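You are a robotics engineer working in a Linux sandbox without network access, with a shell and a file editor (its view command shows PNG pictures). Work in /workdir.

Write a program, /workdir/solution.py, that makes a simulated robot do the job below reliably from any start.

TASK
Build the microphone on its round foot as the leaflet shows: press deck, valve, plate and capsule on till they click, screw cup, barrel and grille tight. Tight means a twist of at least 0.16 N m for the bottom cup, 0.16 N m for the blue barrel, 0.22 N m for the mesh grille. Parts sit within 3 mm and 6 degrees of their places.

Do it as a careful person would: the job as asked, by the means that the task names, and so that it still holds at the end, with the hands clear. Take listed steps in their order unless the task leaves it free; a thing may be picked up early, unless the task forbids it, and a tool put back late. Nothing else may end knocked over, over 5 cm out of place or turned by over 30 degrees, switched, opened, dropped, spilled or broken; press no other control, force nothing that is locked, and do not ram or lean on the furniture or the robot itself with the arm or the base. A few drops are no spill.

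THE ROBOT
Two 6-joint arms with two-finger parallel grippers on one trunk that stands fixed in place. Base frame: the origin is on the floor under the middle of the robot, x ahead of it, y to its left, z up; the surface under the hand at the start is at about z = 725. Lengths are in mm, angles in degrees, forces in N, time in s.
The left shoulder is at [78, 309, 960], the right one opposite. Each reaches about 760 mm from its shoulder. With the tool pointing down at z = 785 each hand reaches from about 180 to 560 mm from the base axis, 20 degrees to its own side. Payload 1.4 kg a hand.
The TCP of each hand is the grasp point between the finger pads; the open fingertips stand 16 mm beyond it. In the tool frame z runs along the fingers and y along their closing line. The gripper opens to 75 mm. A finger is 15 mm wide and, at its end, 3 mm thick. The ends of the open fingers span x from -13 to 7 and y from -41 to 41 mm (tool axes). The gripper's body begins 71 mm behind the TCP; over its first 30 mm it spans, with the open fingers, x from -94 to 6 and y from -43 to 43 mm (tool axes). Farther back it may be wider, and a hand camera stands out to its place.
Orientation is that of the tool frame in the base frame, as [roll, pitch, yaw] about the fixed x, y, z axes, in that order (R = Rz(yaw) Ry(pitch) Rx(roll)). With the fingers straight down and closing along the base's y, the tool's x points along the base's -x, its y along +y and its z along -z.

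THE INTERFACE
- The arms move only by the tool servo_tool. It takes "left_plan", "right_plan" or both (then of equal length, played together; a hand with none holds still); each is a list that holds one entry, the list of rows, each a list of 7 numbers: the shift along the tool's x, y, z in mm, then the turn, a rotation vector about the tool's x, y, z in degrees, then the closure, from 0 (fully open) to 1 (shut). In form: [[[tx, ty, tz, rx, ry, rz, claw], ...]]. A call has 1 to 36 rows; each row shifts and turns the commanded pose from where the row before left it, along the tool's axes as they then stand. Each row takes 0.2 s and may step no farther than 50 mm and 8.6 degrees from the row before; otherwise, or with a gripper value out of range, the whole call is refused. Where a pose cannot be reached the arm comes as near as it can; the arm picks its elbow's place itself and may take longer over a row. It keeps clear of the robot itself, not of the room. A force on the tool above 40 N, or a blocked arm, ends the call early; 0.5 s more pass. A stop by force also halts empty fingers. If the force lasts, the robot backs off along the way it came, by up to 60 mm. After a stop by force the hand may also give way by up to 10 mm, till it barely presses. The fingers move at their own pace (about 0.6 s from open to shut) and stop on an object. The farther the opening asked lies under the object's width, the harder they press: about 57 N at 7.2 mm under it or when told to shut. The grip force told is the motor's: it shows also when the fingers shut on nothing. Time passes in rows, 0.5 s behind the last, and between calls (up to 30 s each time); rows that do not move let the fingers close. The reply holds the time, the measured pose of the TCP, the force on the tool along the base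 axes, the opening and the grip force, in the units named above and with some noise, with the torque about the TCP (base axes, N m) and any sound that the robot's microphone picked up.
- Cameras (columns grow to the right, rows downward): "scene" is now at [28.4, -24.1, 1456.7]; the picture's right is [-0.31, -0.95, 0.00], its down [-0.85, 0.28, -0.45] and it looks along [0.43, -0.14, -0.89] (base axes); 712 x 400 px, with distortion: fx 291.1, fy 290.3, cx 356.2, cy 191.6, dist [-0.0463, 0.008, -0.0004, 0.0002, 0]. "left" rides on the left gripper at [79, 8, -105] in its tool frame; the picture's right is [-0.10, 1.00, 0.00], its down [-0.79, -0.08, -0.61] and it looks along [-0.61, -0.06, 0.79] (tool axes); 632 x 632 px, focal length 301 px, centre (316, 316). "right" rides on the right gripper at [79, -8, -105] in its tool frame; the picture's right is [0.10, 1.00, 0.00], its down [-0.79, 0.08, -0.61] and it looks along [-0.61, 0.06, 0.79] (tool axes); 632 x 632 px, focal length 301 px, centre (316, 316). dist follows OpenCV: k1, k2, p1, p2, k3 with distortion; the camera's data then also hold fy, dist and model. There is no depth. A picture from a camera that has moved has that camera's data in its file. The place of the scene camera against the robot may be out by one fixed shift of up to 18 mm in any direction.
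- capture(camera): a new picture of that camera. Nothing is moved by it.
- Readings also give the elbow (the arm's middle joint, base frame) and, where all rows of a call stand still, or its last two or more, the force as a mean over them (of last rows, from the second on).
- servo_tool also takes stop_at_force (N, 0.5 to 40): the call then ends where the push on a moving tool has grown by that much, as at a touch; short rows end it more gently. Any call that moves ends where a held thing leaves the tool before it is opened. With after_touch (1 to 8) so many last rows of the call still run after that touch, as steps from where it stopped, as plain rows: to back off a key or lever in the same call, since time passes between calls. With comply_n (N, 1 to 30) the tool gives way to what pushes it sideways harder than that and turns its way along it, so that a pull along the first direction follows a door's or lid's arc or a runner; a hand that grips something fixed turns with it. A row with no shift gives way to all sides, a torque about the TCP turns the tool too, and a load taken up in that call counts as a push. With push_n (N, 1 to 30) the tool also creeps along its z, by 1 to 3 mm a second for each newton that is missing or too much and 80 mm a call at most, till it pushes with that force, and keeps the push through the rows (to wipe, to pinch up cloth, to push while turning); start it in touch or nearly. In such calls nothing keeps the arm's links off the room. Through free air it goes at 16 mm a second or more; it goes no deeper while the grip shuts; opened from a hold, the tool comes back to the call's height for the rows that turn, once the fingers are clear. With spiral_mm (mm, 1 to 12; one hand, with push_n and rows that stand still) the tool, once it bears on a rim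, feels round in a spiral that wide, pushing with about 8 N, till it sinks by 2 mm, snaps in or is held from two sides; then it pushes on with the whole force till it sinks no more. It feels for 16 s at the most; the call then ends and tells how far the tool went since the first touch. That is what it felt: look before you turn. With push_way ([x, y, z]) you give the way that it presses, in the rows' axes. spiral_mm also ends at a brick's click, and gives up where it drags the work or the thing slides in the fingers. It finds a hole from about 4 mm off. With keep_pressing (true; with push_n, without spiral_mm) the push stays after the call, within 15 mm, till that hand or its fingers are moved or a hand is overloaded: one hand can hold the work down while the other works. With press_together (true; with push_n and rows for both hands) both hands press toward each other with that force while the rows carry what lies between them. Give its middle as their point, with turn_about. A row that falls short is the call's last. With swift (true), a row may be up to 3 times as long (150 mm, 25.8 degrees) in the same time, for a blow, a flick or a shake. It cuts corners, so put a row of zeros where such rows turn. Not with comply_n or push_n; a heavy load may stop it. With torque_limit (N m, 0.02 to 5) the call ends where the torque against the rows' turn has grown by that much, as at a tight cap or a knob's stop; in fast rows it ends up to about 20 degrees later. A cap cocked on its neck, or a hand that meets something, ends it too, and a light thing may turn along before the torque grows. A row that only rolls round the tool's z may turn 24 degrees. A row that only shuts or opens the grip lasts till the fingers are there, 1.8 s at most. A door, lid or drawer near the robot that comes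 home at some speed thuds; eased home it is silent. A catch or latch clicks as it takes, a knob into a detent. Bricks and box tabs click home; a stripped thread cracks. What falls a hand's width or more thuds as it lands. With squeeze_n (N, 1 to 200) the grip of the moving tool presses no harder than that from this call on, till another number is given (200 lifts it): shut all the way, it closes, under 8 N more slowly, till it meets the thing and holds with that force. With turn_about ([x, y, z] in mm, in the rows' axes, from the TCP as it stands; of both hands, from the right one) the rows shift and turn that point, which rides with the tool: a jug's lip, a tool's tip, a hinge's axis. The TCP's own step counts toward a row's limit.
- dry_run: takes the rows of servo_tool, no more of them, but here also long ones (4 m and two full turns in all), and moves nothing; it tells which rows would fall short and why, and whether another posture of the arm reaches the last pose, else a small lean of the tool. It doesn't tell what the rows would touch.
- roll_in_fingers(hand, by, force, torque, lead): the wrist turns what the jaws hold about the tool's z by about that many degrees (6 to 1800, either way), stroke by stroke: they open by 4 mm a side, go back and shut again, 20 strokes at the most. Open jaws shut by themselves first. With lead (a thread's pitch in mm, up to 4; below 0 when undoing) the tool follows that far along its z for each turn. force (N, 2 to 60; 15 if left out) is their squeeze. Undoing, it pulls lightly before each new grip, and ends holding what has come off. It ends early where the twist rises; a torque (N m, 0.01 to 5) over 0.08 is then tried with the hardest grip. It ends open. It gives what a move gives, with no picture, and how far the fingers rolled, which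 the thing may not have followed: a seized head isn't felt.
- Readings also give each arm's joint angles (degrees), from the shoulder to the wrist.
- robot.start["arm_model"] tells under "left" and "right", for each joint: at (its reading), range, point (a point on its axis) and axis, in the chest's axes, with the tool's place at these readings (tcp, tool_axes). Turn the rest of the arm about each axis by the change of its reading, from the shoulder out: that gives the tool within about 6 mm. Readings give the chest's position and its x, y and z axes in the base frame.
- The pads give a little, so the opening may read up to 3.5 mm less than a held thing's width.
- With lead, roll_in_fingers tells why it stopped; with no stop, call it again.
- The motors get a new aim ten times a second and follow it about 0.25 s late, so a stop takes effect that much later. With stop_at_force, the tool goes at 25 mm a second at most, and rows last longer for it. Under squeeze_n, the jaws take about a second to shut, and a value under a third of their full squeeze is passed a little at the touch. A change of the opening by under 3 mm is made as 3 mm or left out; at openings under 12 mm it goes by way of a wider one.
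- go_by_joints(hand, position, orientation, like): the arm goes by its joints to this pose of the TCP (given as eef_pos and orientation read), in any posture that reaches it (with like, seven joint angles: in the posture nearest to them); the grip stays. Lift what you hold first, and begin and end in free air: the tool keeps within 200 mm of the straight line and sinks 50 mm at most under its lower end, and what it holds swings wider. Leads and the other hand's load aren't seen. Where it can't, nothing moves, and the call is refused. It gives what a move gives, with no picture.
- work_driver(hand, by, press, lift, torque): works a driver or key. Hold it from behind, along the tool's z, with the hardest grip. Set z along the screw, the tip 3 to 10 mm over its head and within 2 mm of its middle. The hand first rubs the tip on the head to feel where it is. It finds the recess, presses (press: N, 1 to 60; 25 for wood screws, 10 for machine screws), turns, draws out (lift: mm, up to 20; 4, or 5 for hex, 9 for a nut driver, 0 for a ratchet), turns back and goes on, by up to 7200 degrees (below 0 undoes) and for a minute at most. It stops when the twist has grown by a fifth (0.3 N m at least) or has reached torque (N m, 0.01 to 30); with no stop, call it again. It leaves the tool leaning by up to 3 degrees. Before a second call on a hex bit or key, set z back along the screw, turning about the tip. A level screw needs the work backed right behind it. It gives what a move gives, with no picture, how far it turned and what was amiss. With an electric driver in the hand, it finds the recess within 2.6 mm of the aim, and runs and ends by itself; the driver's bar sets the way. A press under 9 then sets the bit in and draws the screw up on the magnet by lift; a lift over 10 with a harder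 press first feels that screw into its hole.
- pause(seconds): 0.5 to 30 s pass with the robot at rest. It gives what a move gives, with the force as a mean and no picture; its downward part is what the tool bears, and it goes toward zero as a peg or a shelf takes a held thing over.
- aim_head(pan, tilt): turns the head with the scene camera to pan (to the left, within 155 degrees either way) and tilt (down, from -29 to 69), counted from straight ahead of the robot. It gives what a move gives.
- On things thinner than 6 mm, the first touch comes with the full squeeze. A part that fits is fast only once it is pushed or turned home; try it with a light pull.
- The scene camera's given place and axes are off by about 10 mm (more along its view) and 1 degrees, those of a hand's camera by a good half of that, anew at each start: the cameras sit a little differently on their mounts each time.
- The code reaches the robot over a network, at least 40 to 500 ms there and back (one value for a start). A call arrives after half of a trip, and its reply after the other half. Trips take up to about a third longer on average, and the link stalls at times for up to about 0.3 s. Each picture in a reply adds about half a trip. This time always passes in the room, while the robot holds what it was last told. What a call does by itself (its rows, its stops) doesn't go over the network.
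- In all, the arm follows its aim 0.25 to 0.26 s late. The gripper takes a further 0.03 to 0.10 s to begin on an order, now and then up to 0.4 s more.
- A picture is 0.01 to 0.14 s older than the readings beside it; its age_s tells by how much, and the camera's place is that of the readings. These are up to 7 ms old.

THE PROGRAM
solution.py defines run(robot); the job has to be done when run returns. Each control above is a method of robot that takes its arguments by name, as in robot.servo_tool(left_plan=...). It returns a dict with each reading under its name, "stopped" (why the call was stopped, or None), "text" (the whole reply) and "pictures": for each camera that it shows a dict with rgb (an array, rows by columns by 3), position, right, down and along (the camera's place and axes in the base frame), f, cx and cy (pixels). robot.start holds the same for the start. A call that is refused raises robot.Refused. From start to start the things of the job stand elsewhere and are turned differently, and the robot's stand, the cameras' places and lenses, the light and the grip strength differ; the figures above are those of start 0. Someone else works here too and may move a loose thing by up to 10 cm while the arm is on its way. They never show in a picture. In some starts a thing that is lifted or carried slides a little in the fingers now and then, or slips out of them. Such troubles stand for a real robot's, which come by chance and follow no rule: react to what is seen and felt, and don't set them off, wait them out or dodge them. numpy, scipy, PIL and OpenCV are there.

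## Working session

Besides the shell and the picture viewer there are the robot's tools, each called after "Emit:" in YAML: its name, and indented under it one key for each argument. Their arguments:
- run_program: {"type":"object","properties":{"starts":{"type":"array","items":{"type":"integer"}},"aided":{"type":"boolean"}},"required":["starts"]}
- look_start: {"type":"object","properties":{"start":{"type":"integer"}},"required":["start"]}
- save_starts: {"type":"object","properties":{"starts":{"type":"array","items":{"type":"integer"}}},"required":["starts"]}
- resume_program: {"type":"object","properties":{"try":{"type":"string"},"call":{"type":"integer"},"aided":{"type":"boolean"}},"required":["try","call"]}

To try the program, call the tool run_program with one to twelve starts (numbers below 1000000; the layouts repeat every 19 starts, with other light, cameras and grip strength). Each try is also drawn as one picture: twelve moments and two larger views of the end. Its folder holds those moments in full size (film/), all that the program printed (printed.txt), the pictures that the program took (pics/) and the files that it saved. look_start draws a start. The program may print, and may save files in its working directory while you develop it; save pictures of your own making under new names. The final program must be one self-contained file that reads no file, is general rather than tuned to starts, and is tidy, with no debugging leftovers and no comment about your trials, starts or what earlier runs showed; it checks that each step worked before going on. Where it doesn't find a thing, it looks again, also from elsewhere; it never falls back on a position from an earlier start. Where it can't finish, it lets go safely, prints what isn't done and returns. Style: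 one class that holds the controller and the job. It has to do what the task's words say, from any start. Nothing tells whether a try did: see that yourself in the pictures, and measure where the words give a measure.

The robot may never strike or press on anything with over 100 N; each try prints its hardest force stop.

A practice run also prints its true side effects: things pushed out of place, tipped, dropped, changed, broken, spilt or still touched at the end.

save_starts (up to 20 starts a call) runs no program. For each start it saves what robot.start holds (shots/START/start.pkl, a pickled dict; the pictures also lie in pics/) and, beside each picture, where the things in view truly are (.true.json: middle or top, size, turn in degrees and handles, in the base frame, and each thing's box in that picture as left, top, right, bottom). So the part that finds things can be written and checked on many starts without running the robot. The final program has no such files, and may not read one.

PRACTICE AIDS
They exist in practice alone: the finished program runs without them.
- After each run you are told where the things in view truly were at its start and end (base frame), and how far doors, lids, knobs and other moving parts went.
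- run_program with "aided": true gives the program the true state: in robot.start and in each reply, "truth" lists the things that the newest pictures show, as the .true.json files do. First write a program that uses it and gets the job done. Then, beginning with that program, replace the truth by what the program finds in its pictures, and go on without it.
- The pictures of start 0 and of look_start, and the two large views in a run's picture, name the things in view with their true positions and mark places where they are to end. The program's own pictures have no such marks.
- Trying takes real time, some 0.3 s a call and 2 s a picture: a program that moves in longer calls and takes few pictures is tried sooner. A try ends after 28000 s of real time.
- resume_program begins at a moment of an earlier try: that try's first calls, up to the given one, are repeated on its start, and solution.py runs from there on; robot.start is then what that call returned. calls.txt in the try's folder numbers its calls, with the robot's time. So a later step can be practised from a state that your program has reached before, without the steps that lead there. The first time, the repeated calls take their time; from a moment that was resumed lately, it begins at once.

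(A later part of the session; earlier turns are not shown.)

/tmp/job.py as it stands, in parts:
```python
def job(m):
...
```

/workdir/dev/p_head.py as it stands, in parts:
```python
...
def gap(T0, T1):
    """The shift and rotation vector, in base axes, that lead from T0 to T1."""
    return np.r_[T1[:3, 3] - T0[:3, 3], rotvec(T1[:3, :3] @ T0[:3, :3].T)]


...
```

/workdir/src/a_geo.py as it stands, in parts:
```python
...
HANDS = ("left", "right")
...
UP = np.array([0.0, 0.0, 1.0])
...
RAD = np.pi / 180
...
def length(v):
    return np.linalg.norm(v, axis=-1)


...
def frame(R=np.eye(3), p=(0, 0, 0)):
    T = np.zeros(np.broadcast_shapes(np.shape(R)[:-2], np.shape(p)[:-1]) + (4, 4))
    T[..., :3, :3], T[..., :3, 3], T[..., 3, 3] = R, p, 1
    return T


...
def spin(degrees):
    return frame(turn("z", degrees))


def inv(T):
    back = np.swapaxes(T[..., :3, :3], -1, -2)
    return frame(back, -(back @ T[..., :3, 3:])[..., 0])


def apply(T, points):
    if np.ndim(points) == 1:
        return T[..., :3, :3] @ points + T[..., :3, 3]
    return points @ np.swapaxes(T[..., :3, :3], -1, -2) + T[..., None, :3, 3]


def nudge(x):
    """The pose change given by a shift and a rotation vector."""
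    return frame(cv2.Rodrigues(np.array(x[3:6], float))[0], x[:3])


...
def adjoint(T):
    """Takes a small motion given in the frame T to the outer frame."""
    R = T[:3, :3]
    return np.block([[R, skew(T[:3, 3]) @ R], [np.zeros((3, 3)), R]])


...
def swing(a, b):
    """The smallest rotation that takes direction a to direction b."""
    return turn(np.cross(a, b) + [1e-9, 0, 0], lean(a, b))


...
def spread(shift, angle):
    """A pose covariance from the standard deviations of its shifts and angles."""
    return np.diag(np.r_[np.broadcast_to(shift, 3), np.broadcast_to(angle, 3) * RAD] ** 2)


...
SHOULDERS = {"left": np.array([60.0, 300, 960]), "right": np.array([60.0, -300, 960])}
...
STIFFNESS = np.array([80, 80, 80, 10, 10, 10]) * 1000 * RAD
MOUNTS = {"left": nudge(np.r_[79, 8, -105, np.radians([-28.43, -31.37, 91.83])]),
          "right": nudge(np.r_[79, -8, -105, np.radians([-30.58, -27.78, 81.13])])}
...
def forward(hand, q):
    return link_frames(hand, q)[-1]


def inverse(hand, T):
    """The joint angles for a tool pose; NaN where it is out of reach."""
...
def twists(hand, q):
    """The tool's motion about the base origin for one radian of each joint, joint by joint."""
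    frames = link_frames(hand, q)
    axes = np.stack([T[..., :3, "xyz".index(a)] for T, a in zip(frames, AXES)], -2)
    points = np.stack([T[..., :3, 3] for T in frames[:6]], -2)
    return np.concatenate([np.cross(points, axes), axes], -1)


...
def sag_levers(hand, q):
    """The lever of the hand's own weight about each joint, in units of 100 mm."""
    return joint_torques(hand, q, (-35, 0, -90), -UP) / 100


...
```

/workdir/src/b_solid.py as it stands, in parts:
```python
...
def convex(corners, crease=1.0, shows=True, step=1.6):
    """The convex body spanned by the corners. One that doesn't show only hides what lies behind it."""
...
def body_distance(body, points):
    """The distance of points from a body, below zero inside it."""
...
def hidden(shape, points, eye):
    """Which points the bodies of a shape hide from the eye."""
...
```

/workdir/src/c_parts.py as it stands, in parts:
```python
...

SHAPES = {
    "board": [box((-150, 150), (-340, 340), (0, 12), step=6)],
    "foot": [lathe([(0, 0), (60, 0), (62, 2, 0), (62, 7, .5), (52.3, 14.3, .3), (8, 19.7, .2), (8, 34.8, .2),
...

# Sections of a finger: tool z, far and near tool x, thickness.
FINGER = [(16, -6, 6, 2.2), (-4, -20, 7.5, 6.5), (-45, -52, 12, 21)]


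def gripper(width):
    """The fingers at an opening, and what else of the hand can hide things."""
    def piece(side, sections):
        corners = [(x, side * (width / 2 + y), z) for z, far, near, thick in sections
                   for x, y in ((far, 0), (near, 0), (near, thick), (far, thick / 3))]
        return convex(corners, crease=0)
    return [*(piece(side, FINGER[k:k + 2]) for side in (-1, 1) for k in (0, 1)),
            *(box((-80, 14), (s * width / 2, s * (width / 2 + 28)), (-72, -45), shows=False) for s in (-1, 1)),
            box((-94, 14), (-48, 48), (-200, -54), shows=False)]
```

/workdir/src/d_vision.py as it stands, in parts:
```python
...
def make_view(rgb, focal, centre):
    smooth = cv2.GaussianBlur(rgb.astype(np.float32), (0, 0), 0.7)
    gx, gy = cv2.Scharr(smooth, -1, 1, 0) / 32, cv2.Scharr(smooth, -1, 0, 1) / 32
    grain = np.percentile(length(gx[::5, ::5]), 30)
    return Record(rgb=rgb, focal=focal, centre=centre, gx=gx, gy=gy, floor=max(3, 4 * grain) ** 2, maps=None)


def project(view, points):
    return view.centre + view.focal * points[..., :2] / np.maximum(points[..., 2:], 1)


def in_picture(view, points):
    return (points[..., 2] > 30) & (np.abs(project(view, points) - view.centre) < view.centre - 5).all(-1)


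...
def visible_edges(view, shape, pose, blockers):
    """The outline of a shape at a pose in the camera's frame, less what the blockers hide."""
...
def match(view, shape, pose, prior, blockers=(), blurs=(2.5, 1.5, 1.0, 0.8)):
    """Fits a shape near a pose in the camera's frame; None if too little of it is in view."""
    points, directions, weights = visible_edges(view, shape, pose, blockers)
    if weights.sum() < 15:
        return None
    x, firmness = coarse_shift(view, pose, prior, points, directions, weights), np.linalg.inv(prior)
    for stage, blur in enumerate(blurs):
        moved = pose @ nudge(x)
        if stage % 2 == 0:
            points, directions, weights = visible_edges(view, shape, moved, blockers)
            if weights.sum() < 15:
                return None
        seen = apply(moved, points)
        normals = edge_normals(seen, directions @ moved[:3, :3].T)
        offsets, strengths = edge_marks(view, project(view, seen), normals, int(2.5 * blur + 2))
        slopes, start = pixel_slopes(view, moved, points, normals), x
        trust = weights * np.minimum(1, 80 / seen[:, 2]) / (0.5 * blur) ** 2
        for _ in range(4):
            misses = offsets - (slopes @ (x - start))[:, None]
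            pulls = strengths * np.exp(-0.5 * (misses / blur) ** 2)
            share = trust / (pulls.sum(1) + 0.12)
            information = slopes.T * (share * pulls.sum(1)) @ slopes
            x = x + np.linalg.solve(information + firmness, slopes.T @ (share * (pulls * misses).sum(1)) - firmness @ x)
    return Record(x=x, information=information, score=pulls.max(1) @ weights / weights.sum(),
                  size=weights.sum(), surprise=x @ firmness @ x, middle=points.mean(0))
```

View /tmp/a.png

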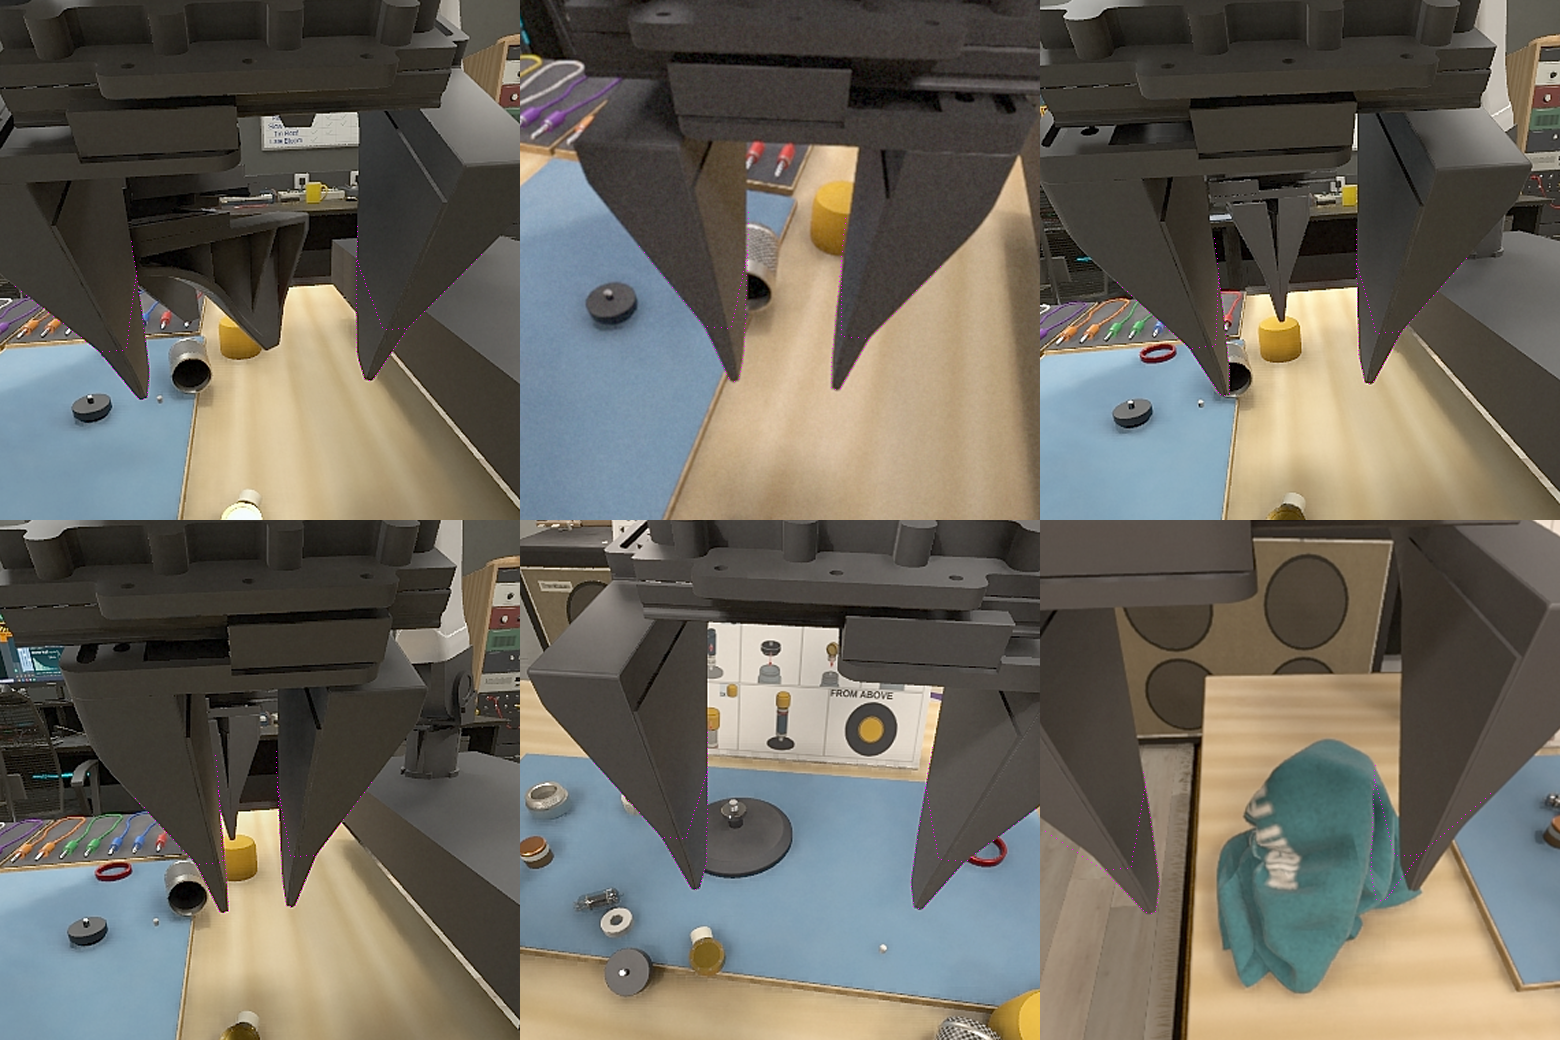

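```bash
cd /workdir/src; python3 - <<'E'
s=open('c_parts.py').read()
a=s.index('# Sections of a finger')
s=s[:a]+'''# Sections of a finger: tool z, far and near tool x, thickness.
FINGER = [(16, -5.95, 5.95, 2.76), (-11.1, -26.2, 6.2, 7.5), (-45, -47.3, 7.1, 21.1)]


def gripper(width):
    """The fingers at an opening, and what else of the hand can hide things."""
    bodies = [convex([(x, side * (width / 2 + y), z) for z, far, near, thick in FINGER[k:k + 2]
                      for x, y in ((far, 0), (near, 0), (near, thick), (far, thick / 3))], crease=0)
              for side in (-1, 1) for k in (0, 1)]
    for body in bodies:
        body.edges = body.edges[(np.abs(body.edges[:, 5]) > 0.1) | (body.edges[:, 2] > 15)]
    roots = [box((-80, 10), (s * width / 2, s * (width / 2 + 26)), (-72, -44), shows=False) for s in (-1, 1)]
    return bodies + roots + [box((-94, 10), (-48, 48), (-200, -54), shows=False)]


# Balls that cover a finger (x, y from its pad, z, radius) and the rest of the hand, camera included.
FINGER_BALLS = np.array([(x, r, z, r) for z, far, r in ((14.6, -5.5, 1.4), (9, -9, 2), (2, -14, 2.6), (-8, -20, 3.6),
                                                        (-22, -29, 6), (-38, -42, 9), (-56, -78, 12))
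                         for x in np.linspace(far, 6.5 - r, 3 + (z < -50))])
HAND_BALLS = np.array([*((x, y, -86, 18) for x in (-78, -44, -10) for y in (-28, 0, 28)),
                       *((x, 0, -64, 9) for x in (-72, -48, -24, -2)),
                       (-44, 0, -120, 35), (-44, 0, -166, 42), (84, 0, -111, 21), (50, 0, -128, 9), (15, 0, -143, 9)])
ARM_BALLS = [(1, (0, 0, 130), 45), (2, (0, 0, 0), 55), (2, (80, 0, 55), 42), (2, (160, 0, 60), 40),
             (3, (0, 0, 0), 42), (3, (70, 0, 60), 42)]

# What stands around the board: the robot's own platform, the leaflet, and the clutter on both sides.
SURROUNDINGS = [box((-200, 165), (-420, 420), (600, 895)), box((745, 900), (-400, 400), (600, 1050)),
                box((330, 760), (350, 700), (600, 800)), box((330, 760), (-700, -392), (600, 756))]


def skin(shape):
    """Points spread over the edges of a shape."""
    points = []
    for body in shape:
        if body.planes is None:
            angle, r, z = body.rings[:, :3].T
            points.append(apply(body.pose, np.c_[r * np.cos(angle), r * np.sin(angle), z]))
            points += [apply(body.pose @ spin(a), np.insert(body.sides[::3, :2], 1, 0, 1)) for a in range(0, 360, 45)]
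        else:
            points.append(body.edges[:, :3])
    points = np.vstack(points)
    return points[np.unique(np.round(points / 6), axis=0, return_index=True)[1]]


def shape_distance(shape, points, limit):
    """The distances of points from a shape, as far as they are under the limit."""
    result = np.full(points.shape[:-1], float(limit))
    for body in shape:
        near = ((points - body.middle) ** 2).sum(-1) < (body.radius + limit) ** 2
        result[near] = np.minimum(result[near], body_distance(body, points[near]))
    return result

'''
s=s.replace('''SHAPES = {''','''ROUND = ("foot", "cup", "transformer", "valve", "barrel", "plate", "ring", "grille", "windscreen")

SHAPES = {''')
open('c_parts.py','w').write(s)
E
cat > m_est.py <<'E'

class Unfinished(Exception):
    pass


class MicrophoneBuilder:
    """The controller of both arms, and the job."""

    def __init__(self, robot):
        self.robot = robot
        self.arms = {hand: Record(slot=30 * k, errors=np.zeros((5, 6)), q=None, way=np.zeros(6), bias=np.zeros(6),
                                  closure=0.0, held=None, load=0.0, in_step=False)
                     for k, hand in enumerate(HANDS)}
        self.things = {}
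        self.cov = self.arm_covariance()
        self.read(robot.start)
        for arm in self.arms.values():
            arm.aim = arm.q

    # ------------------------------------------------------------ where the arms and things truly are

    @staticmethod
    def arm_covariance():
        """Each arm's errors: its base, joint zeros, joint sag, camera mount and what changes with the posture."""
        sigmas = []
        for free in (0.001, 1.4):
            sigmas += [12 * free, 12 * free, 12, *(RAD * np.array([0.7, 0.7, 0.7 * free])),
                       0.5 * free, 0.7, 1, 3, 2.5, 2.5, 0.001, 0.05, 0.1, 0.5, 0.5, 0.3,
                       4.5, 4.5, 4.5, *[0.55 * RAD] * 3, *np.sqrt(DRIFT.diagonal())]
        return np.diag(np.square(sigmas))

    def read(self, reply):
        self.reply = reply
        for hand, arm in self.arms.items():
            T = frame(Rotation.from_euler("xyz", reply[hand + "_orientation"], degrees=True).as_matrix(),
                      reply[hand + "_eef_pos"])
            q = inverse(hand, T)
            if arm.q is not None:
                self.fade_drift(hand, np.exp(-np.abs(q - arm.q).max() / 15))
            arm.q, arm.width, arm.force = q, reply[hand + "_gripper_width"], np.array(reply[hand + "_force"])

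    def fade_drift(self, hand, kept):
        arm = self.arms[hand]
        k = slice(arm.slot + 24, arm.slot + 30)
        arm.errors[4] *= kept
        self.cov[k] *= kept
        self.cov[:, k] *= kept
        self.cov[k, k] += (1 - kept ** 2) * DRIFT

    def base(self, hand):
        return frame(p=SHOULDERS[hand]) @ nudge(self.arms[hand].errors[0]) @ frame(p=-SHOULDERS[hand])

    def bent(self, hand, q):
        """By how much the links stand off the joint readings."""
        arm = self.arms[hand]
        return arm.errors[1] + arm.errors[2] * sag_levers(hand, q) * (1 + arm.load / 10)

    def tool(self, hand, q=None):
        q = self.arms[hand].q if q is None else q
        return self.base(hand) @ forward(hand, q + self.bent(hand, q)) @ nudge(self.arms[hand].errors[4])

    def joints_for(self, hand, T):
        """The joint readings at which the tool truly has the pose T."""
        errors = self.arms[hand].errors
        q = inverse(hand, inv(self.base(hand)) @ T @ inv(nudge(errors[4])))
        return q - self.bent(hand, q - errors[1])

    def pose(self, name):
        thing = self.things[name]
        return self.tool(thing.holder) @ thing.pose if thing.holder else thing.pose

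    def camera(self, view):
        return self.tool(view.hand, view.q[view.hand]) @ MOUNTS[view.hand] @ nudge(self.arms[view.hand].errors[3])

    def tool_rows(self, hand, q):
        """How the tool's true pose depends on the filter's state."""
        rows, k = np.zeros((6, len(self.cov))), self.arms[hand].slot
        joints = twists(hand, q + self.bent(hand, q)).T * RAD
        rows[:, k:k + 18] = np.hstack([adjoint(frame(p=SHOULDERS[hand])), joints, joints * sag_levers(hand, q)])
        rows[:, k + 24:k + 30] = adjoint(self.tool(hand, q))
        return rows

    def set_thing(self, name, pose, covariance, holder=None):
        """Starts the estimate of a thing afresh; the pose of a held thing is in the tool's frame."""
        if name not in self.things:
            shape = SHAPES[name]
            self.things[name] = Record(shape=shape, skin=skin(shape), slot=len(self.cov))
            self.cov = np.pad(self.cov, (0, 6))
        thing = self.things[name]
        thing.pose, thing.holder, thing.lost = pose, holder, False
        self.cov[thing.slot:thing.slot + 6] = self.cov[:, thing.slot:thing.slot + 6] = 0
        self.add_doubt(name, covariance)

    def add_doubt(self, name, covariance):
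        k = slice(self.things[name].slot, self.things[name].slot + 6)
        counts = np.array([1, 1, 1, 1, 1, name not in ROUND])
        self.cov[k, k] += covariance * np.outer(counts, counts)

    def correct(self, rows, information, pull):
        """A Kalman update, in information form, from a measurement of the rows."""
        shared = self.cov @ rows.T
        gain = shared @ np.linalg.inv(np.eye(len(rows)) + information @ rows @ shared)
        step = gain @ pull
        self.cov -= gain @ information @ shared.T
        self.cov = (self.cov + self.cov.T) / 2
        for arm in self.arms.values():
            arm.errors += step[arm.slot:arm.slot + 30].reshape(5, 6)
        for thing in self.things.values():
            thing.pose = thing.pose @ nudge(step[thing.slot:thing.slot + 6])

    # ------------------------------------------------------------ looking

    def view_of(self, hand, picture):
        view = make_view(picture["rgb"], picture["f"], np.array([picture["cx"], picture["cy"]]) - 0.5)
        view.hand, view.q = hand, {h: arm.q for h, arm in self.arms.items()}
        view.grippers = {h: gripper(arm.width) for h, arm in self.arms.items()}
        return view

    def photograph(self, hand):
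        return self.view_of(hand, self.robot.capture(camera=hand)["pictures"][hand])

    def blockers(self, view, name):
        """All that may stand in front of a thing, with poses in the camera's frame."""
        back = inv(self.camera(view))
        return ([(view.grippers[h], back @ self.tool(h, view.q[h])) for h in HANDS if h != name]
                + [(t.shape, back @ self.pose(n)) for n, t in self.things.items()
                   if n not in (name, "board") and not t.lost])

    def observe(self, view, name, least=0.3):
        """Matches a thing, or the camera's own fingers, and learns from a good match.

        Gives True for a good match, False for a bad one, and None if the thing is out of view."""
        camera, k = self.camera(view), self.arms[view.hand].slot
        rows = -self.tool_rows(view.hand, view.q[view.hand])
        rows[:, k + 18:k + 24] -= adjoint(camera)
        if name in HANDS:
            shape, holder, pose = view.grippers[name], name, self.tool(name, view.q[name])
        else:
            thing = self.things[name]
            shape, holder, pose = thing.shape, thing.holder, self.pose(name)
            rows[:, thing.slot:thing.slot + 6] += adjoint(pose)
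        if holder:
            rows += self.tool_rows(holder, view.q[holder])
        rows, seen = adjoint(inv(pose)) @ rows, inv(camera) @ pose
        blockers = self.blockers(view, name)
        points = visible_edges(view, shape, seen, blockers)[0]
        if len(points) < 20:
            return None
        floor = model_doubt(seen, points)
        prior = rows @ self.cov @ rows.T + floor
        found = view.last = match(view, shape, seen, prior, blockers)
        if found is None:
            return None
        if found.score < least or found.surprise > 25:
            return False
        soften = np.linalg.inv(np.eye(6) + found.information @ floor)
        self.correct(rows, soften @ found.information, soften @ (found.information + np.linalg.inv(prior)) @ found.x)
        return True

E
python3 - <<'E'
s=open('/workdir/src/a_geo.py').read()
s=s.replace('''MOUNTS = {''','''DRIFT = spread(0.4, 0.1)
MOUNTS = {''')
open('/workdir/src/a_geo.py','w').write(s)
s=open('/workdir/src/d_vision.py').read()
s+='''
def model_doubt(pose, points):
    """The covariance that flaws of the model and the lens leave in a fit of these points."""
    middle, eye = points.mean(0), inv(pose)[:3, 3]
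    distance, extent = length(eye - middle), np.sqrt(points.var(0).sum())
    flaw = 0.1 + distance / 2000
    to_shape = adjoint(frame(swing(UP, eye - middle), middle))
    return to_shape @ spread(flaw * np.array([1, 1, distance / extent]), 1.5 * flaw / extent / RAD) @ to_shape.T


def level_spread(pose, middle, shift, angle):
    """A covariance given along the base axes about a point of a thing, in the thing's own frame."""
    to_shape = adjoint(frame(pose[:3, :3].T, middle))
    return to_shape @ spread(shift, angle) @ to_shape.T

'''
s=s.replace("size=weights.sum(), surprise=x @ firmness @ x, middle=points.mean(0))","size=weights.sum(), surprise=x @ firmness @ x)")
open('/workdir/src/d_vision.py','w').write(s)
E
cat > /tmp/t.py <<'E'
exec(open('/workdir/dev/lib.py').read())
d=pickle.load(open('/tmp/s6.pkl','rb')); print(type(d), [type(x) for x in d] if isinstance(d,(tuple,list)) else d.keys())
E
python3 /tmp/t.py; grep -n "s6.pkl" -r /tmp/*.py /workdir/dev | head
```

```text
<class 'tuple'> [<class 'list'>, <class 'dict'>, <class 'dict'>, <class 'dict'>, <class 'dict'>]
/tmp/s6.py:21:pickle.dump((res,poses,pp,PROF,KX),open('/tmp/s6.pkl','wb'))
/tmp/t.py:2:d=pickle.load(open('/tmp/s6.pkl','rb')); print(type(d), [type(x) for x in d] if isinstance(d,(tuple,list)) else d.keys())
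```

```bash
cd /workdir/src; python3 - <<'E'
s=open('m_est.py').read()
s=s.replace('''class Unfinished(Exception):
    pass


''','')
s+='''    def revisit(self, view):
        """Makes an earlier picture usable: what changes with the posture is unknown for it."""
        self.fade_drift(view.hand, 0)
        return view

    def pixels_of(self, view, points):
        """The pixels of points given in the base frame, and whether the camera sees them past its own hand."""
        back = inv(self.camera(view))
        seen, own = apply(back, points), back @ self.tool(view.hand, view.q[view.hand])
        free = in_picture(view, seen)
        free[free] = ~hidden(view.grippers[view.hand], apply(inv(own), seen[free]), inv(own)[:3, 3])
        return np.clip(project(view, seen) + 0.5, 0, 2 * view.centre).astype(int), free

    def find_board(self, views):
        """Finds the blue board, whose long edges give the first calibration of both arms."""
        grid = np.stack(np.meshgrid(np.arange(200, 850, 5), np.arange(-550, 500, 5), TABLE_Z, indexing="ij"), -1)
        votes = np.zeros(grid.shape[:2])
        for view in views:
            pixels, free = self.pixels_of(view, grid.reshape(-1, 3))
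            votes += (np.tanh(blueness(view.rgb)[pixels[:, 1], pixels[:, 0]] / 15) * free).reshape(votes.shape)
        fits = cv2.blur(np.tanh(votes), (136, 60), borderType=cv2.BORDER_CONSTANT)
        if fits.max() < 0.4:
            return False
        pose = frame(p=grid.reshape(-1, 3)[fits.argmax()])
        for shrink in (4, 2, 1):
            self.cov = self.arm_covariance()
            self.things = {}
            self.set_thing("board", pose, spread([15, 15, 0], [0, 0, 1.5]))
            for view in views:
                if shrink == 4:
                    self.observe(self.revisit(view), view.hand)
                self.observe(self.revisit(blue_view(view, shrink)), "board")
            pose = self.things["board"].pose
        for view in views:
            self.observe(self.revisit(view), view.hand)
        return True

'''
open('m_est.py','w').write(s)
s=open('d_vision.py').read()
s=s.replace('''def project(view''','''def blueness(rgb):
    return rgb[..., 2].astype(np.float32) - rgb[..., 0]


def blue_view(view, shrink):
    """A smaller copy of a view that shows only where blue meets wood."""
    grey = cv2.resize(blueness(view.rgb).clip(-40, 40), None, fx=1 / shrink, fy=1 / shrink, interpolation=cv2.INTER_AREA)
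    small = make_view(np.dstack([grey] * 3), view.focal / shrink, (view.centre + 0.5) / shrink - 0.5)
    small.floor = 150
    return Record(**{**vars(view), **vars(small)})


def project(view''')
open('d_vision.py','w').write(s)
s=open('c_parts.py').read()
s=s.replace('''"board": [box((-150, 150), (-340, 340), (0, 12), step=6)],''','''"board": [box((-150, 150), (-340, 340), (11.9, 12), crease=0, step=6),
              box((-150, 150), (-340, 340), (0, 11.9), shows=False, step=60)],''')
open('c_parts.py','w').write(s)
E
cat >> /workdir/dev/lib.py <<'E'
FULL={'foot':'round microphone foot','cup':'bottom cup','transformer':'copper transformer','deck':'valve deck','valve':'slim glass valve','barrel':'blue barrel','plate':'capsule plate','capsule':'gold capsule','ring':'red trim ring','grille':'mesh grille','windscreen':'yellow windscreen','card':'green circuit card','board':'microphone parts board'}
HEIGHT=dict(foot=49,cup=28,transformer=22,deck=30,valve=42,barrel=108,plate=23,capsule=40,ring=9,grille=66,windscreen=54,card=60,board=24)
E
cat > /tmp/e1.py <<'E'
exec(open('/workdir/dev/lib.py').read())
log=pickle.load(open('/workdir/runs/006_start0/log.pkl','rb'))
res,poses,pp,PROF,KX=pickle.load(open('/tmp/s6.pkl','rb'))
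print(type(log[0]),len(log[0]),{k:np.round(v[:3,3],1) for k,v in poses.items()})
print([ (e[0]) for e in log[:12]])
E
python3 /tmp/e1.py
```

```text
<class 'dict'> 6 {'foot': array([587.3,  15. , 737. ]), 'cup': array([455.6, 195.8, 737. ]), 'transformer': array([575.3, 207. , 737. ]), 'deck': array([471.9,  75.5, 737.1]), 'plate': array([ 477.9, -167.7,  737. ]), 'ring': array([ 491. , -332.4,  737. ]), 'windscreen': array([ 316.6, -330.1,  725.1]), 'card': array([409.4, 198.2, 737.2]), 'board': array([520.4, -30. , 724.4]), 'valve': array([516.6, 137.1, 745.5]), 'barrel': array([250.9, 174.8, 748.5]), 'capsule': array([315.2, -32.3, 735.2]), 'grille': array([ 373. , -195.4,  760.4])}Traceback (most recent call last):
  File "/tmp/e1.py", line 5, in <module>
    print([ (e[0]) for e in log[:12]])
             ~^^^
KeyError: 0
```

```bash
cd /workdir; cat > /tmp/e1.py <<'E'
exec(open('/workdir/dev/lib.py').read())
log=pickle.load(open('/workdir/runs/006_start0/log.pkl','rb'))
print({k:(type(v) if k not in('n','tag','call') else v) for k,v in log[0].items()}); print([list(e.items())[0][1] if isinstance(list(e.items())[0][1],str) else 0 for e in log[:30]]); print(open('/tmp/s6.py').read()[:1500])
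E
python3 /tmp/e1.py; sed -n 1,25p dev/base1.py | cut -c1-200; grep -n "log" dev/base0.py dev/base1.py | cut -c1-220
```

```text
{'name': <class 'str'>, 'cam': <class 'str'>, 'pic': <class 'dict'>, 'truth': <class 'list'>, 'read': <class 'dict'>, 'cmd': <class 'dict'>}
['round microphone foot', 'bottom cup', 'bottom cup', 'bottom cup', 'bottom cup', 'bottom cup', 'valve deck', 'valve deck', 'valve deck', 'valve deck', 'slim glass valve', 'slim glass valve', 'slim glass valve', 'slim glass valve', 'copper transformer', 'copper transformer', 'copper transformer', 'copper transformer', 'green circuit card', 'green circuit card', 'green circuit card', 'green circuit card', 'green circuit card', 'blue barrel', 'blue barrel', 'blue barrel', 'blue barrel', 'blue barrel', 'gold capsule', 'gold capsule']
import sys; sys.path.insert(0,'dev')
from ba import *
L=pickle.load(open('runs/006_start0/log.pkl','rb')); res,poses,pp,_,KX=pickle.load(open('/tmp/s3.pkl','rb')); masks=pickle.load(open('/tmp/masks.pkl','rb'))
d=pickle.load(open('shots/0/start.pkl','rb'))
KIN={h:Kin(d['arm_model'][h],np.array(d['chest position'])) for h in ('left','right')}
V=[]
for l in L:
    v=prepare(l['pic']); v['mask']=masks[l['cam']]; V.append(v)
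KX={}
for h in KIN:
    I=[i for i,l in enumerate(L) if l['cam']==h and 0<i<48]; sd=np.r_[.5,.5,1,3,2,2,[.02,.03,.05,.5,.5,.1],[4]*3,[.01]*3,[10]*3,[.01]*3]
    def f(x):
        r=[]
        for i in I:
            E=inv(kin_pred(KIN[h],L[i],x*sd,MOUNT[h]))@res[i]; r+=[*E[:3,3],*np.degrees(rotvec(E[:3,:3]))*5]
        return np.r_[r,x*.6]
    KX[h]=least_squares(f,np.zeros(24),loss='soft_l1').x*sd
res=[kin_pred(KIN[l['cam']],l,KX[l['cam']],MOUNT[l['cam']]) for l in L]
for n in ('foot','windscreen','card','ring'): poses[n]=pp[n][0]
bundle(L,V,res,poses,pp,PROF,OFFS,KIN,KX,(3,3,2,2,2,1.5,1.5,1.2,1.2,1,1,1),sres=(.5,.1),verbose=False,sprof=.4)
pickle.dump((res,poses,pp,PROF,KX),open('/tmp/s6.pkl','wb'))
showprof(PROF); print(V[0]['f'],V[-1]['f'])
for h in KX: print(h,KX[h][:6],KX[h][6:12],KX[h][12:15],np.degrees(KX[h][15:18]),KX[h][18:21],np.degrees(KX[h][21:]))
E=np.array([l['res'] for l in L]); E[:,3:]*=57.3; print(E[:28].std(0),E[28:].std(0))
for n in poses: print(n,apply(poses[n],np.array([0,0,HEIGHT[n]/2])),poses[n][:3,2],poses[n][:3,1])
S=build(PROF); ims
import numpy as np, pickle, time
from scipy.spatial.transform import Rotation as Rot
np.set_printoptions(precision=1, suppress=True, linewidth=200)
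DOWN = np.array([[-1.,0,0],[0,1,0],[0,0,-1]])
def rot(ax, deg):
    v = {'x':[1,0,0],'y':[0,1,0],'z':[0,0,1]}[ax] if isinstance(ax,str) else ax
    v = np.array(v,float)
    return Rot.from_rotvec(v/np.linalg.norm(v)*np.radians(deg)).as_matrix()
def rv(R): return Rot.from_matrix(R).as_rotvec()
J6=[0,1,3,4,5,6]
class Kin:
    def __init__(s,m,chest):
        s.at=np.array(m['at'])[J6]; s.rng=np.array(m['range'])[J6]
        s.pt=np.array(m['point'])[J6]+chest; s.ax=np.array(m['axis'])[J6]; s.ax/=np.linalg.norm(s.ax,axis=1)[:,None]
        s.p0=np.array(m['tcp'])+chest; u,_,vt=np.linalg.svd(np.array(m['tool_axes']).T); s.R0=u@vt
    def fk(s,q):
        R=np.eye(3); t=np.zeros(3); A=[];P=[]
        Rs=Rot.from_rotvec(s.ax*np.radians(q-s.at)[:,None]).as_matrix()
        for i in range(6):
            A.append(R@s.ax[i]); P.append(R@s.pt[i]+t)
            t=t+R@(s.pt[i]-Rs[i]@s.pt[i]); R=R@Rs[i]
        p=R@s.p0+t; A=np.array(A); P=np.array(P)
        return p,R@s.R0,np.vstack([np.cross(A,p-P).T,A.T])
    def ik(s,p,R,q0=None,margin=3):
        q=np.array(s.at if q0 is None else q0,float)
dev/base0.py:11:        s.r = robot; s.last = robot.start; s.claw={'left':0.,'right':0.}; s.log=[]
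dev/base0.py:35:        s.log.append((name,cam,r)); return r
dev/base0.py:37:        pickle.dump(s.log,open('log.pkl','wb'))
dev/base1.py:35:        s.r = robot; s.last = robot.start; s.claw={'left':0.,'right':0.}; s.log=[]
dev/base1.py:75:        s.log.append(dict(name=name,cam=cam,pic=r['pictures'][cam],truth=r.get('truth'),read={k:v for k,v in s.last.items() if k not in('pictures','truth','text')},cmd=dict(s.cmd))); return r
dev/base1.py:77:        pickle.dump(s.log,open('log.pkl','wb'))
```

```bash
cd /workdir; cat > /tmp/e1.py <<'E'
exec(open('/workdir/dev/lib.py').read())
L=pickle.load(open('/workdir/runs/006_start0/log.pkl','rb'))
res,poses,pp,PROF,KX=pickle.load(open('/tmp/s6.pkl','rb'))
class R: start=pickle.load(open('/workdir/shots/0/start.pkl','rb'))
b=MicrophoneBuilder(R)
def V(l): b.read(l['read']); return b.view_of(l['cam'],l['pic'])
t=time.time(); views=[V(L[i]) for i in (0,1,6,14,23,28,33,38,43)]; print(time.time()-t)
print(b.find_board(views),b.things['board'].pose[:3],time.time()-t)
def cal():
    for h in HANDS: e=b.arms[h].errors; print(h,e[0,:3],e[0,3:]/RAD,e[1],e[2],e[3,:3],e[3,3:]/RAD)
cal()
off=b.things['board'].pose[:3,3]-[520,-30,725]
for n,T in poses.items():
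    if n!='board':
        T=frame(p=off)@T
        b.set_thing(n,T,level_spread(T,UP*HEIGHT[n]/2,[6,6,.3 if T[2,2]>.9 else 2],[.3,.3,5] if T[2,2]>.9 else 3))
for i,l in enumerate(L):
    t=time.time(); v=V(l); out=[]
    names=sorted([n for n in b.things if n!='board'],key=lambda n:length(b.pose(n)[:3,3]-b.camera(v)[:3,3]))
    C0=b.camera(v); tgt=[n for n in FULL if FULL[n]==l['name']]
    X0=inv(C0)@b.pose(tgt[0]) if tgt else None
    for n in names:
        if length(b.pose(n)[:3,3]-b.camera(v)[:3,3])>400: continue
        r=b.observe(v,n)
        if r is not None: out.append(f"{n[:5]} {v.last.score:.2f}/{v.last.surprise:.0f}{'' if r else '!'}")
    d=gap(X0,inv(b.camera(v))@b.pose(tgt[0]))[:3] if tgt else 0
    print(i,l['cam'][0],f'{time.time()-t:.1f}s fl{v.floor:.0f}',d,' '.join(out))
cal()
for n in poses: print(n,b.pose(n)[:3,3]-poses[n][:3,3], end='; ')
E
python3 /tmp/e1.py
```

```text
0.41528987884521484
True [[  1.    -0.     0.   506.97]
 [  0.     1.     0.   -24.58]
 [  0.     0.     1.   725.  ]] 3.892751455307007
left [ 0.   -0.   -1.99] [-0.05 -0.55  0.  ] [ 0.    0.08 -0.01  4.58  1.44 -0.56] [ 0.   -0.02 -0.04  0.2  -0.02  0.  ] [-2.25 -3.57 -0.93] [-0.86  0.29  0.08]
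right [-21.25   1.74   2.46] [-0.33 -0.66 -0.16] [-0.08 -0.2   0.39 -1.72  1.67  1.98] [ 0.    0.04  0.04  0.09  0.   -0.  ] [ 2.76 -4.64  6.19] [-0.45 -0.15  0.01]
0 l 0.2s fl9 [-1.09  1.31 -0.81] foot 0.61/4
1 l 0.4s fl9 [-0.52 -1.24 -3.17] card 0.22/6! cup 0.70/4 valve 0.44/1 barre 0.40/2 deck 0.53/4 trans 0.79/2 foot 0.79/11
2 l 0.3s fl9 [ 0.09 -1.27  1.34] card 0.61/0 barre 0.88/11 cup 0.61/7 valve 0.46/4 deck 0.53/7 trans 0.83/3 foot 0.76/2
3 l 0.5s fl9 [ 0.15 -1.11 -0.98] barre 0.51/7 card 0.63/2 cup 0.62/1 valve 0.39/6 deck 0.48/4 trans 0.78/1 foot 0.70/2
4 l 0.5s fl9 [-1.68  0.94  1.01] card 0.64/45! cup 0.76/6 trans 0.82/3 valve 0.46/6 barre 0.59/2 deck 0.51/10 foot 0.76/2 capsu 0.71/0
5 l 0.2s fl9 [-0.66 -0.54 -0.69] card 0.58/59! deck 0.86/7 cup 0.66/1 valve 0.53/15 trans 0.79/8
6 l 0.4s fl9 [-1.51  0.46  0.54] cup 0.67/11 deck 0.48/19 valve 0.43/4 trans 0.82/11 foot 0.68/8 plate 0.78/0
7 l 0.5s fl9 [-0.71 -0.34  0.18] cup 0.70/2 deck 0.44/8 valve 0.47/4 trans 0.80/3 foot 0.62/3 plate 0.75/0
8 l 0.2s fl9 [ 0.29 -0.46 -1.36] valve 0.45/17 deck 0.48/18 foot 0.66/2 capsu 0.78/0 plate 0.69/1
9 l 0.3s fl9 [0.55 0.99 0.84] deck 0.53/7 card 0.63/42! valve 0.44/10 cup 0.63/5 foot 0.63/3 trans 0.81/2
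10 l 0.3s fl9 [1.14 0.86 0.47] cup 0.74/13 valve 0.40/4 deck 0.46/6 trans 0.82/0 foot 0.69/3
11 l 0.4s fl9 [ 0.6   0.14 -0.02] cup 0.64/2 valve 0.43/11 deck 0.44/10 trans 0.84/1 foot 0.63/2
12 l 0.4s fl9 [0.16 0.43 0.03] trans 0.81/2 cup 0.69/1 card 0.67/49! valve 0.51/3 deck 0.50/10 foot 0.73/3 capsu 0.75/1
13 l 0.3s fl9 [-0.17  0.42  0.35] deck 0.36/17 valve 0.49/4 cup 0.65/2 card 0.39/36! foot 0.67/17 trans 0.82/2
14 l 0.2s fl9 [0.74 0.85 0.73] valve 0.46/17 trans 0.81/1 foot 0.62/3
15 l 0.2s fl9 [ 0.18  0.29 -0.07] cup 0.66/3 valve 0.37/3 trans 0.83/2 foot 0.64/1
16 l 0.3s fl9 [0.19 0.72 0.67] trans 0.80/3 cup 0.75/3 valve 0.49/4 deck 0.56/7 foot 0.72/1
17 l 0.3s fl9 [-0.95  0.05 -0.37] valve 0.40/5 cup 0.69/3 trans 0.85/3
18 l 0.4s fl9 [-1.84 -0.77 -0.91] card 0.58/22 cup 0.67/6 barre 0.53/3 valve 0.46/14 deck 0.57/4 trans 0.82/2
19 l 0.3s fl9 [-1.25 -0.14 -0.17] barre 0.59/7 card 0.66/5 cup 0.62/2 valve 0.39/12 deck 0.55/4 trans 0.80/0 foot 0.76/1
20 l 0.3s fl9 [-1.15 -0.25 -0.33] barre 0.72/8 card 0.68/25! cup 0.68/3 deck 0.53/1 valve 0.38/10 trans 0.79/1
21 l 0.3s fl9 [-0.83  0.41 -0.2 ] card 0.66/16 cup 0.75/6 barre 0.70/6 valve 0.42/9 trans 0.83/6 deck 0.56/6 capsu 0.70/1 foot 0.78/0
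22 l 0.3s fl9 [0.61 0.42 0.27] barre 0.57/4 card 0.54/34! cup 0.67/5 deck 0.82/5 valve 0.53/5 trans 0.80/1
23 l 0.3s fl9 [-0.57 -0.82 -0.  ] barre 0.73/5 card 0.63/12 cup 0.59/3 deck 0.66/5 capsu 0.79/2
24 l 0.3s fl9 [0.37 0.08 0.19] barre 0.73/4 card 0.74/21 cup 0.61/0 capsu 0.78/3 deck 0.55/1 valve 0.44/9
25 l 0.3s fl9 [ 1.24 -0.78 -0.79] barre 0.70/17 card 0.60/7 cup 0.56/12 capsu 0.74/2 deck 0.57/3 valve 0.44/7
26 l 0.2s fl9 [-0.89  0.17  1.22] barre 0.73/11 card 0.56/12 cup 0.73/2 deck 0.55/3 capsu 0.73/1
27 l 0.3s fl9 [0.74 0.4  0.9 ] barre 0.70/8 card 0.65/40! cup 0.59/1 deck 0.53/8 valve 0.42/2
28 r 0.3s fl14 [ 1.3  -1.05 -4.3 ] capsu 0.68/11 barre 0.74/15 deck 0.54/13 card 0.39/16 cup 0.58/1 foot 0.75/5
29 r 0.3s fl15 [0.46 0.4  0.37] capsu 0.72/1 barre 0.64/9 deck 0.52/6 card 0.50/10 valve 0.40/5 cup 0.44/5 foot 0.74/4
30 r 0.2s fl15 [0.02 0.21 0.52] capsu 0.69/2 barre 0.62/9 deck 0.48/4
31 r 0.3s fl14 [-2.72  1.35  1.64] capsu 0.62/18 barre 0.55/5 grill 0.51/0 card 0.34/8 deck 0.44/5 cup 0.48/3 valve 0.36/5
32 r 0.3s fl15 [ 0.64  0.16 -0.1 ] capsu 0.66/1 deck 0.49/4 valve 0.47/0 barre 0.55/4 card 0.37/1 cup 0.49/1
33 r 0.3s fl13 [-1.96 -0.03 -0.7 ] plate 0.76/9 foot 0.73/17 deck 0.55/38! valve 0.41/6
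34 r 0.3s fl13 [-0.7   0.16 -0.04] plate 0.76/2 deck 0.52/30! foot 0.78/7 valve 0.36/14
35 r 0.4s fl14 [-0.42  0.38  1.02] grill 0.58/4 plate 0.74/4 deck 0.50/5 foot 0.62/2
36 r 0.4s fl14 [-0.13 -0.5  -0.82] grill 0.59/5 plate 0.75/2 foot 0.78/2 ring 0.60/2
37 r 0.4s fl15 [1.36 1.01 0.31] grill 0.69/7 plate 0.76/5 capsu 0.65/3 foot 0.60/2 deck 0.48/3
38 r 0.4s fl16 [ 1.   -0.27 -0.25] grill 0.46/5 winds 0.56/8 plate 0.78/5 ring 0.76/4 deck 0.53/2
39 r 0.3s fl15 [ 0.9  -0.33 -0.11] grill 0.49/4 winds 0.63/43! plate 0.74/3 ring 0.73/2
40 r 0.2s fl15 [ 1.07 -0.21  0.09] winds 0.40/28! grill 0.49/5 plate 0.72/3 ring 0.73/2
41 r 0.3s fl15 [-0.33  0.06  0.03] grill 0.58/1 plate 0.74/1 winds 0.67/59! ring 0.70/2
42 r 0.2s fl15 [ 0.35 -0.2   0.18] grill 0.41/3 plate 0.70/2 capsu 0.53/2
43 r 0.2s fl15 [-0.23 -0.19 -0.89] ring 0.71/3 plate 0.75/5
44 r 0.2s fl14 [-0.29 -0.02  0.15] ring 0.76/0 plate 0.75/2
45 r 0.2s fl16 [0.22 0.33 0.22] grill 0.34/1 ring 0.74/2 plate 0.70/3
46 r 0.3s fl15 [ 0.48 -0.56 -0.49] ring 0.74/5
47 r 0.3s fl18 [0.54 0.45 0.36] ring 0.78/3 grill 0.52/2 plate 0.64/1
48 r 0.3s fl14 [ 0.64  0.09 -0.02] winds 0.64/65! grill 0.46/4 ring 0.73/11 plate 0.73/3
49 r 0.3s fl16 [ 0.69 -0.14  0.01] winds 0.41/27! grill 0.54/2 ring 0.70/6 plate 0.65/1
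50 r 0.3s fl15 [-2.33 -0.34  0.09] winds 0.42/25 grill 0.57/21 ring 0.70/15 plate 0.61/1
51 r 0.3s fl15 [-0.29  0.82  0.46] winds 0.44/11 grill 0.55/6 ring 0.70/8 plate 0.59/1
52 r 0.3s fl15 [-0.69  0.47  0.88] winds 0.45/19 grill 0.59/2 ring 0.71/5 plate 0.61/1
left [-0.    0.    0.13] [-0.27 -1.16  0.  ] [ 0.    0.29  1.09  2.36  1.02 -0.  ] [ 0.    0.08 -0.01  0.23  0.79  0.01] [-2.72 -2.85 -1.1 ] [-0.53  0.5   0.04]
right [-21.41  -0.43  -0.29] [-0.24 -1.06 -0.22] [-0.11 -0.06  0.24 -2.13  1.68  1.81] [0.   0.09 0.06 0.19 1.14 0.  ] [ 3.07 -3.93  5.69] [-0.09 -0.27  0.07]
foot [-11.91   3.57  -0.02]; cup [-12.45   2.85   0.05]; transformer [-12.69   3.2    0.24]; deck [-12.02   3.22   0.02]; plate [-11.49   3.27   0.04]; ring [-11.16   3.15  -0.01]; windscreen [-11.47   3.74   0.24]; card [-10.83   2.71   0.68]; board [-11.84   2.79   0.56]; valve [-12.48   3.05   0.23]; barrel [-12.32   2.3   -0.67]; capsule [-11.67   2.78  -0.46]; grille [-11.66   2.95  -0.11]; 
```

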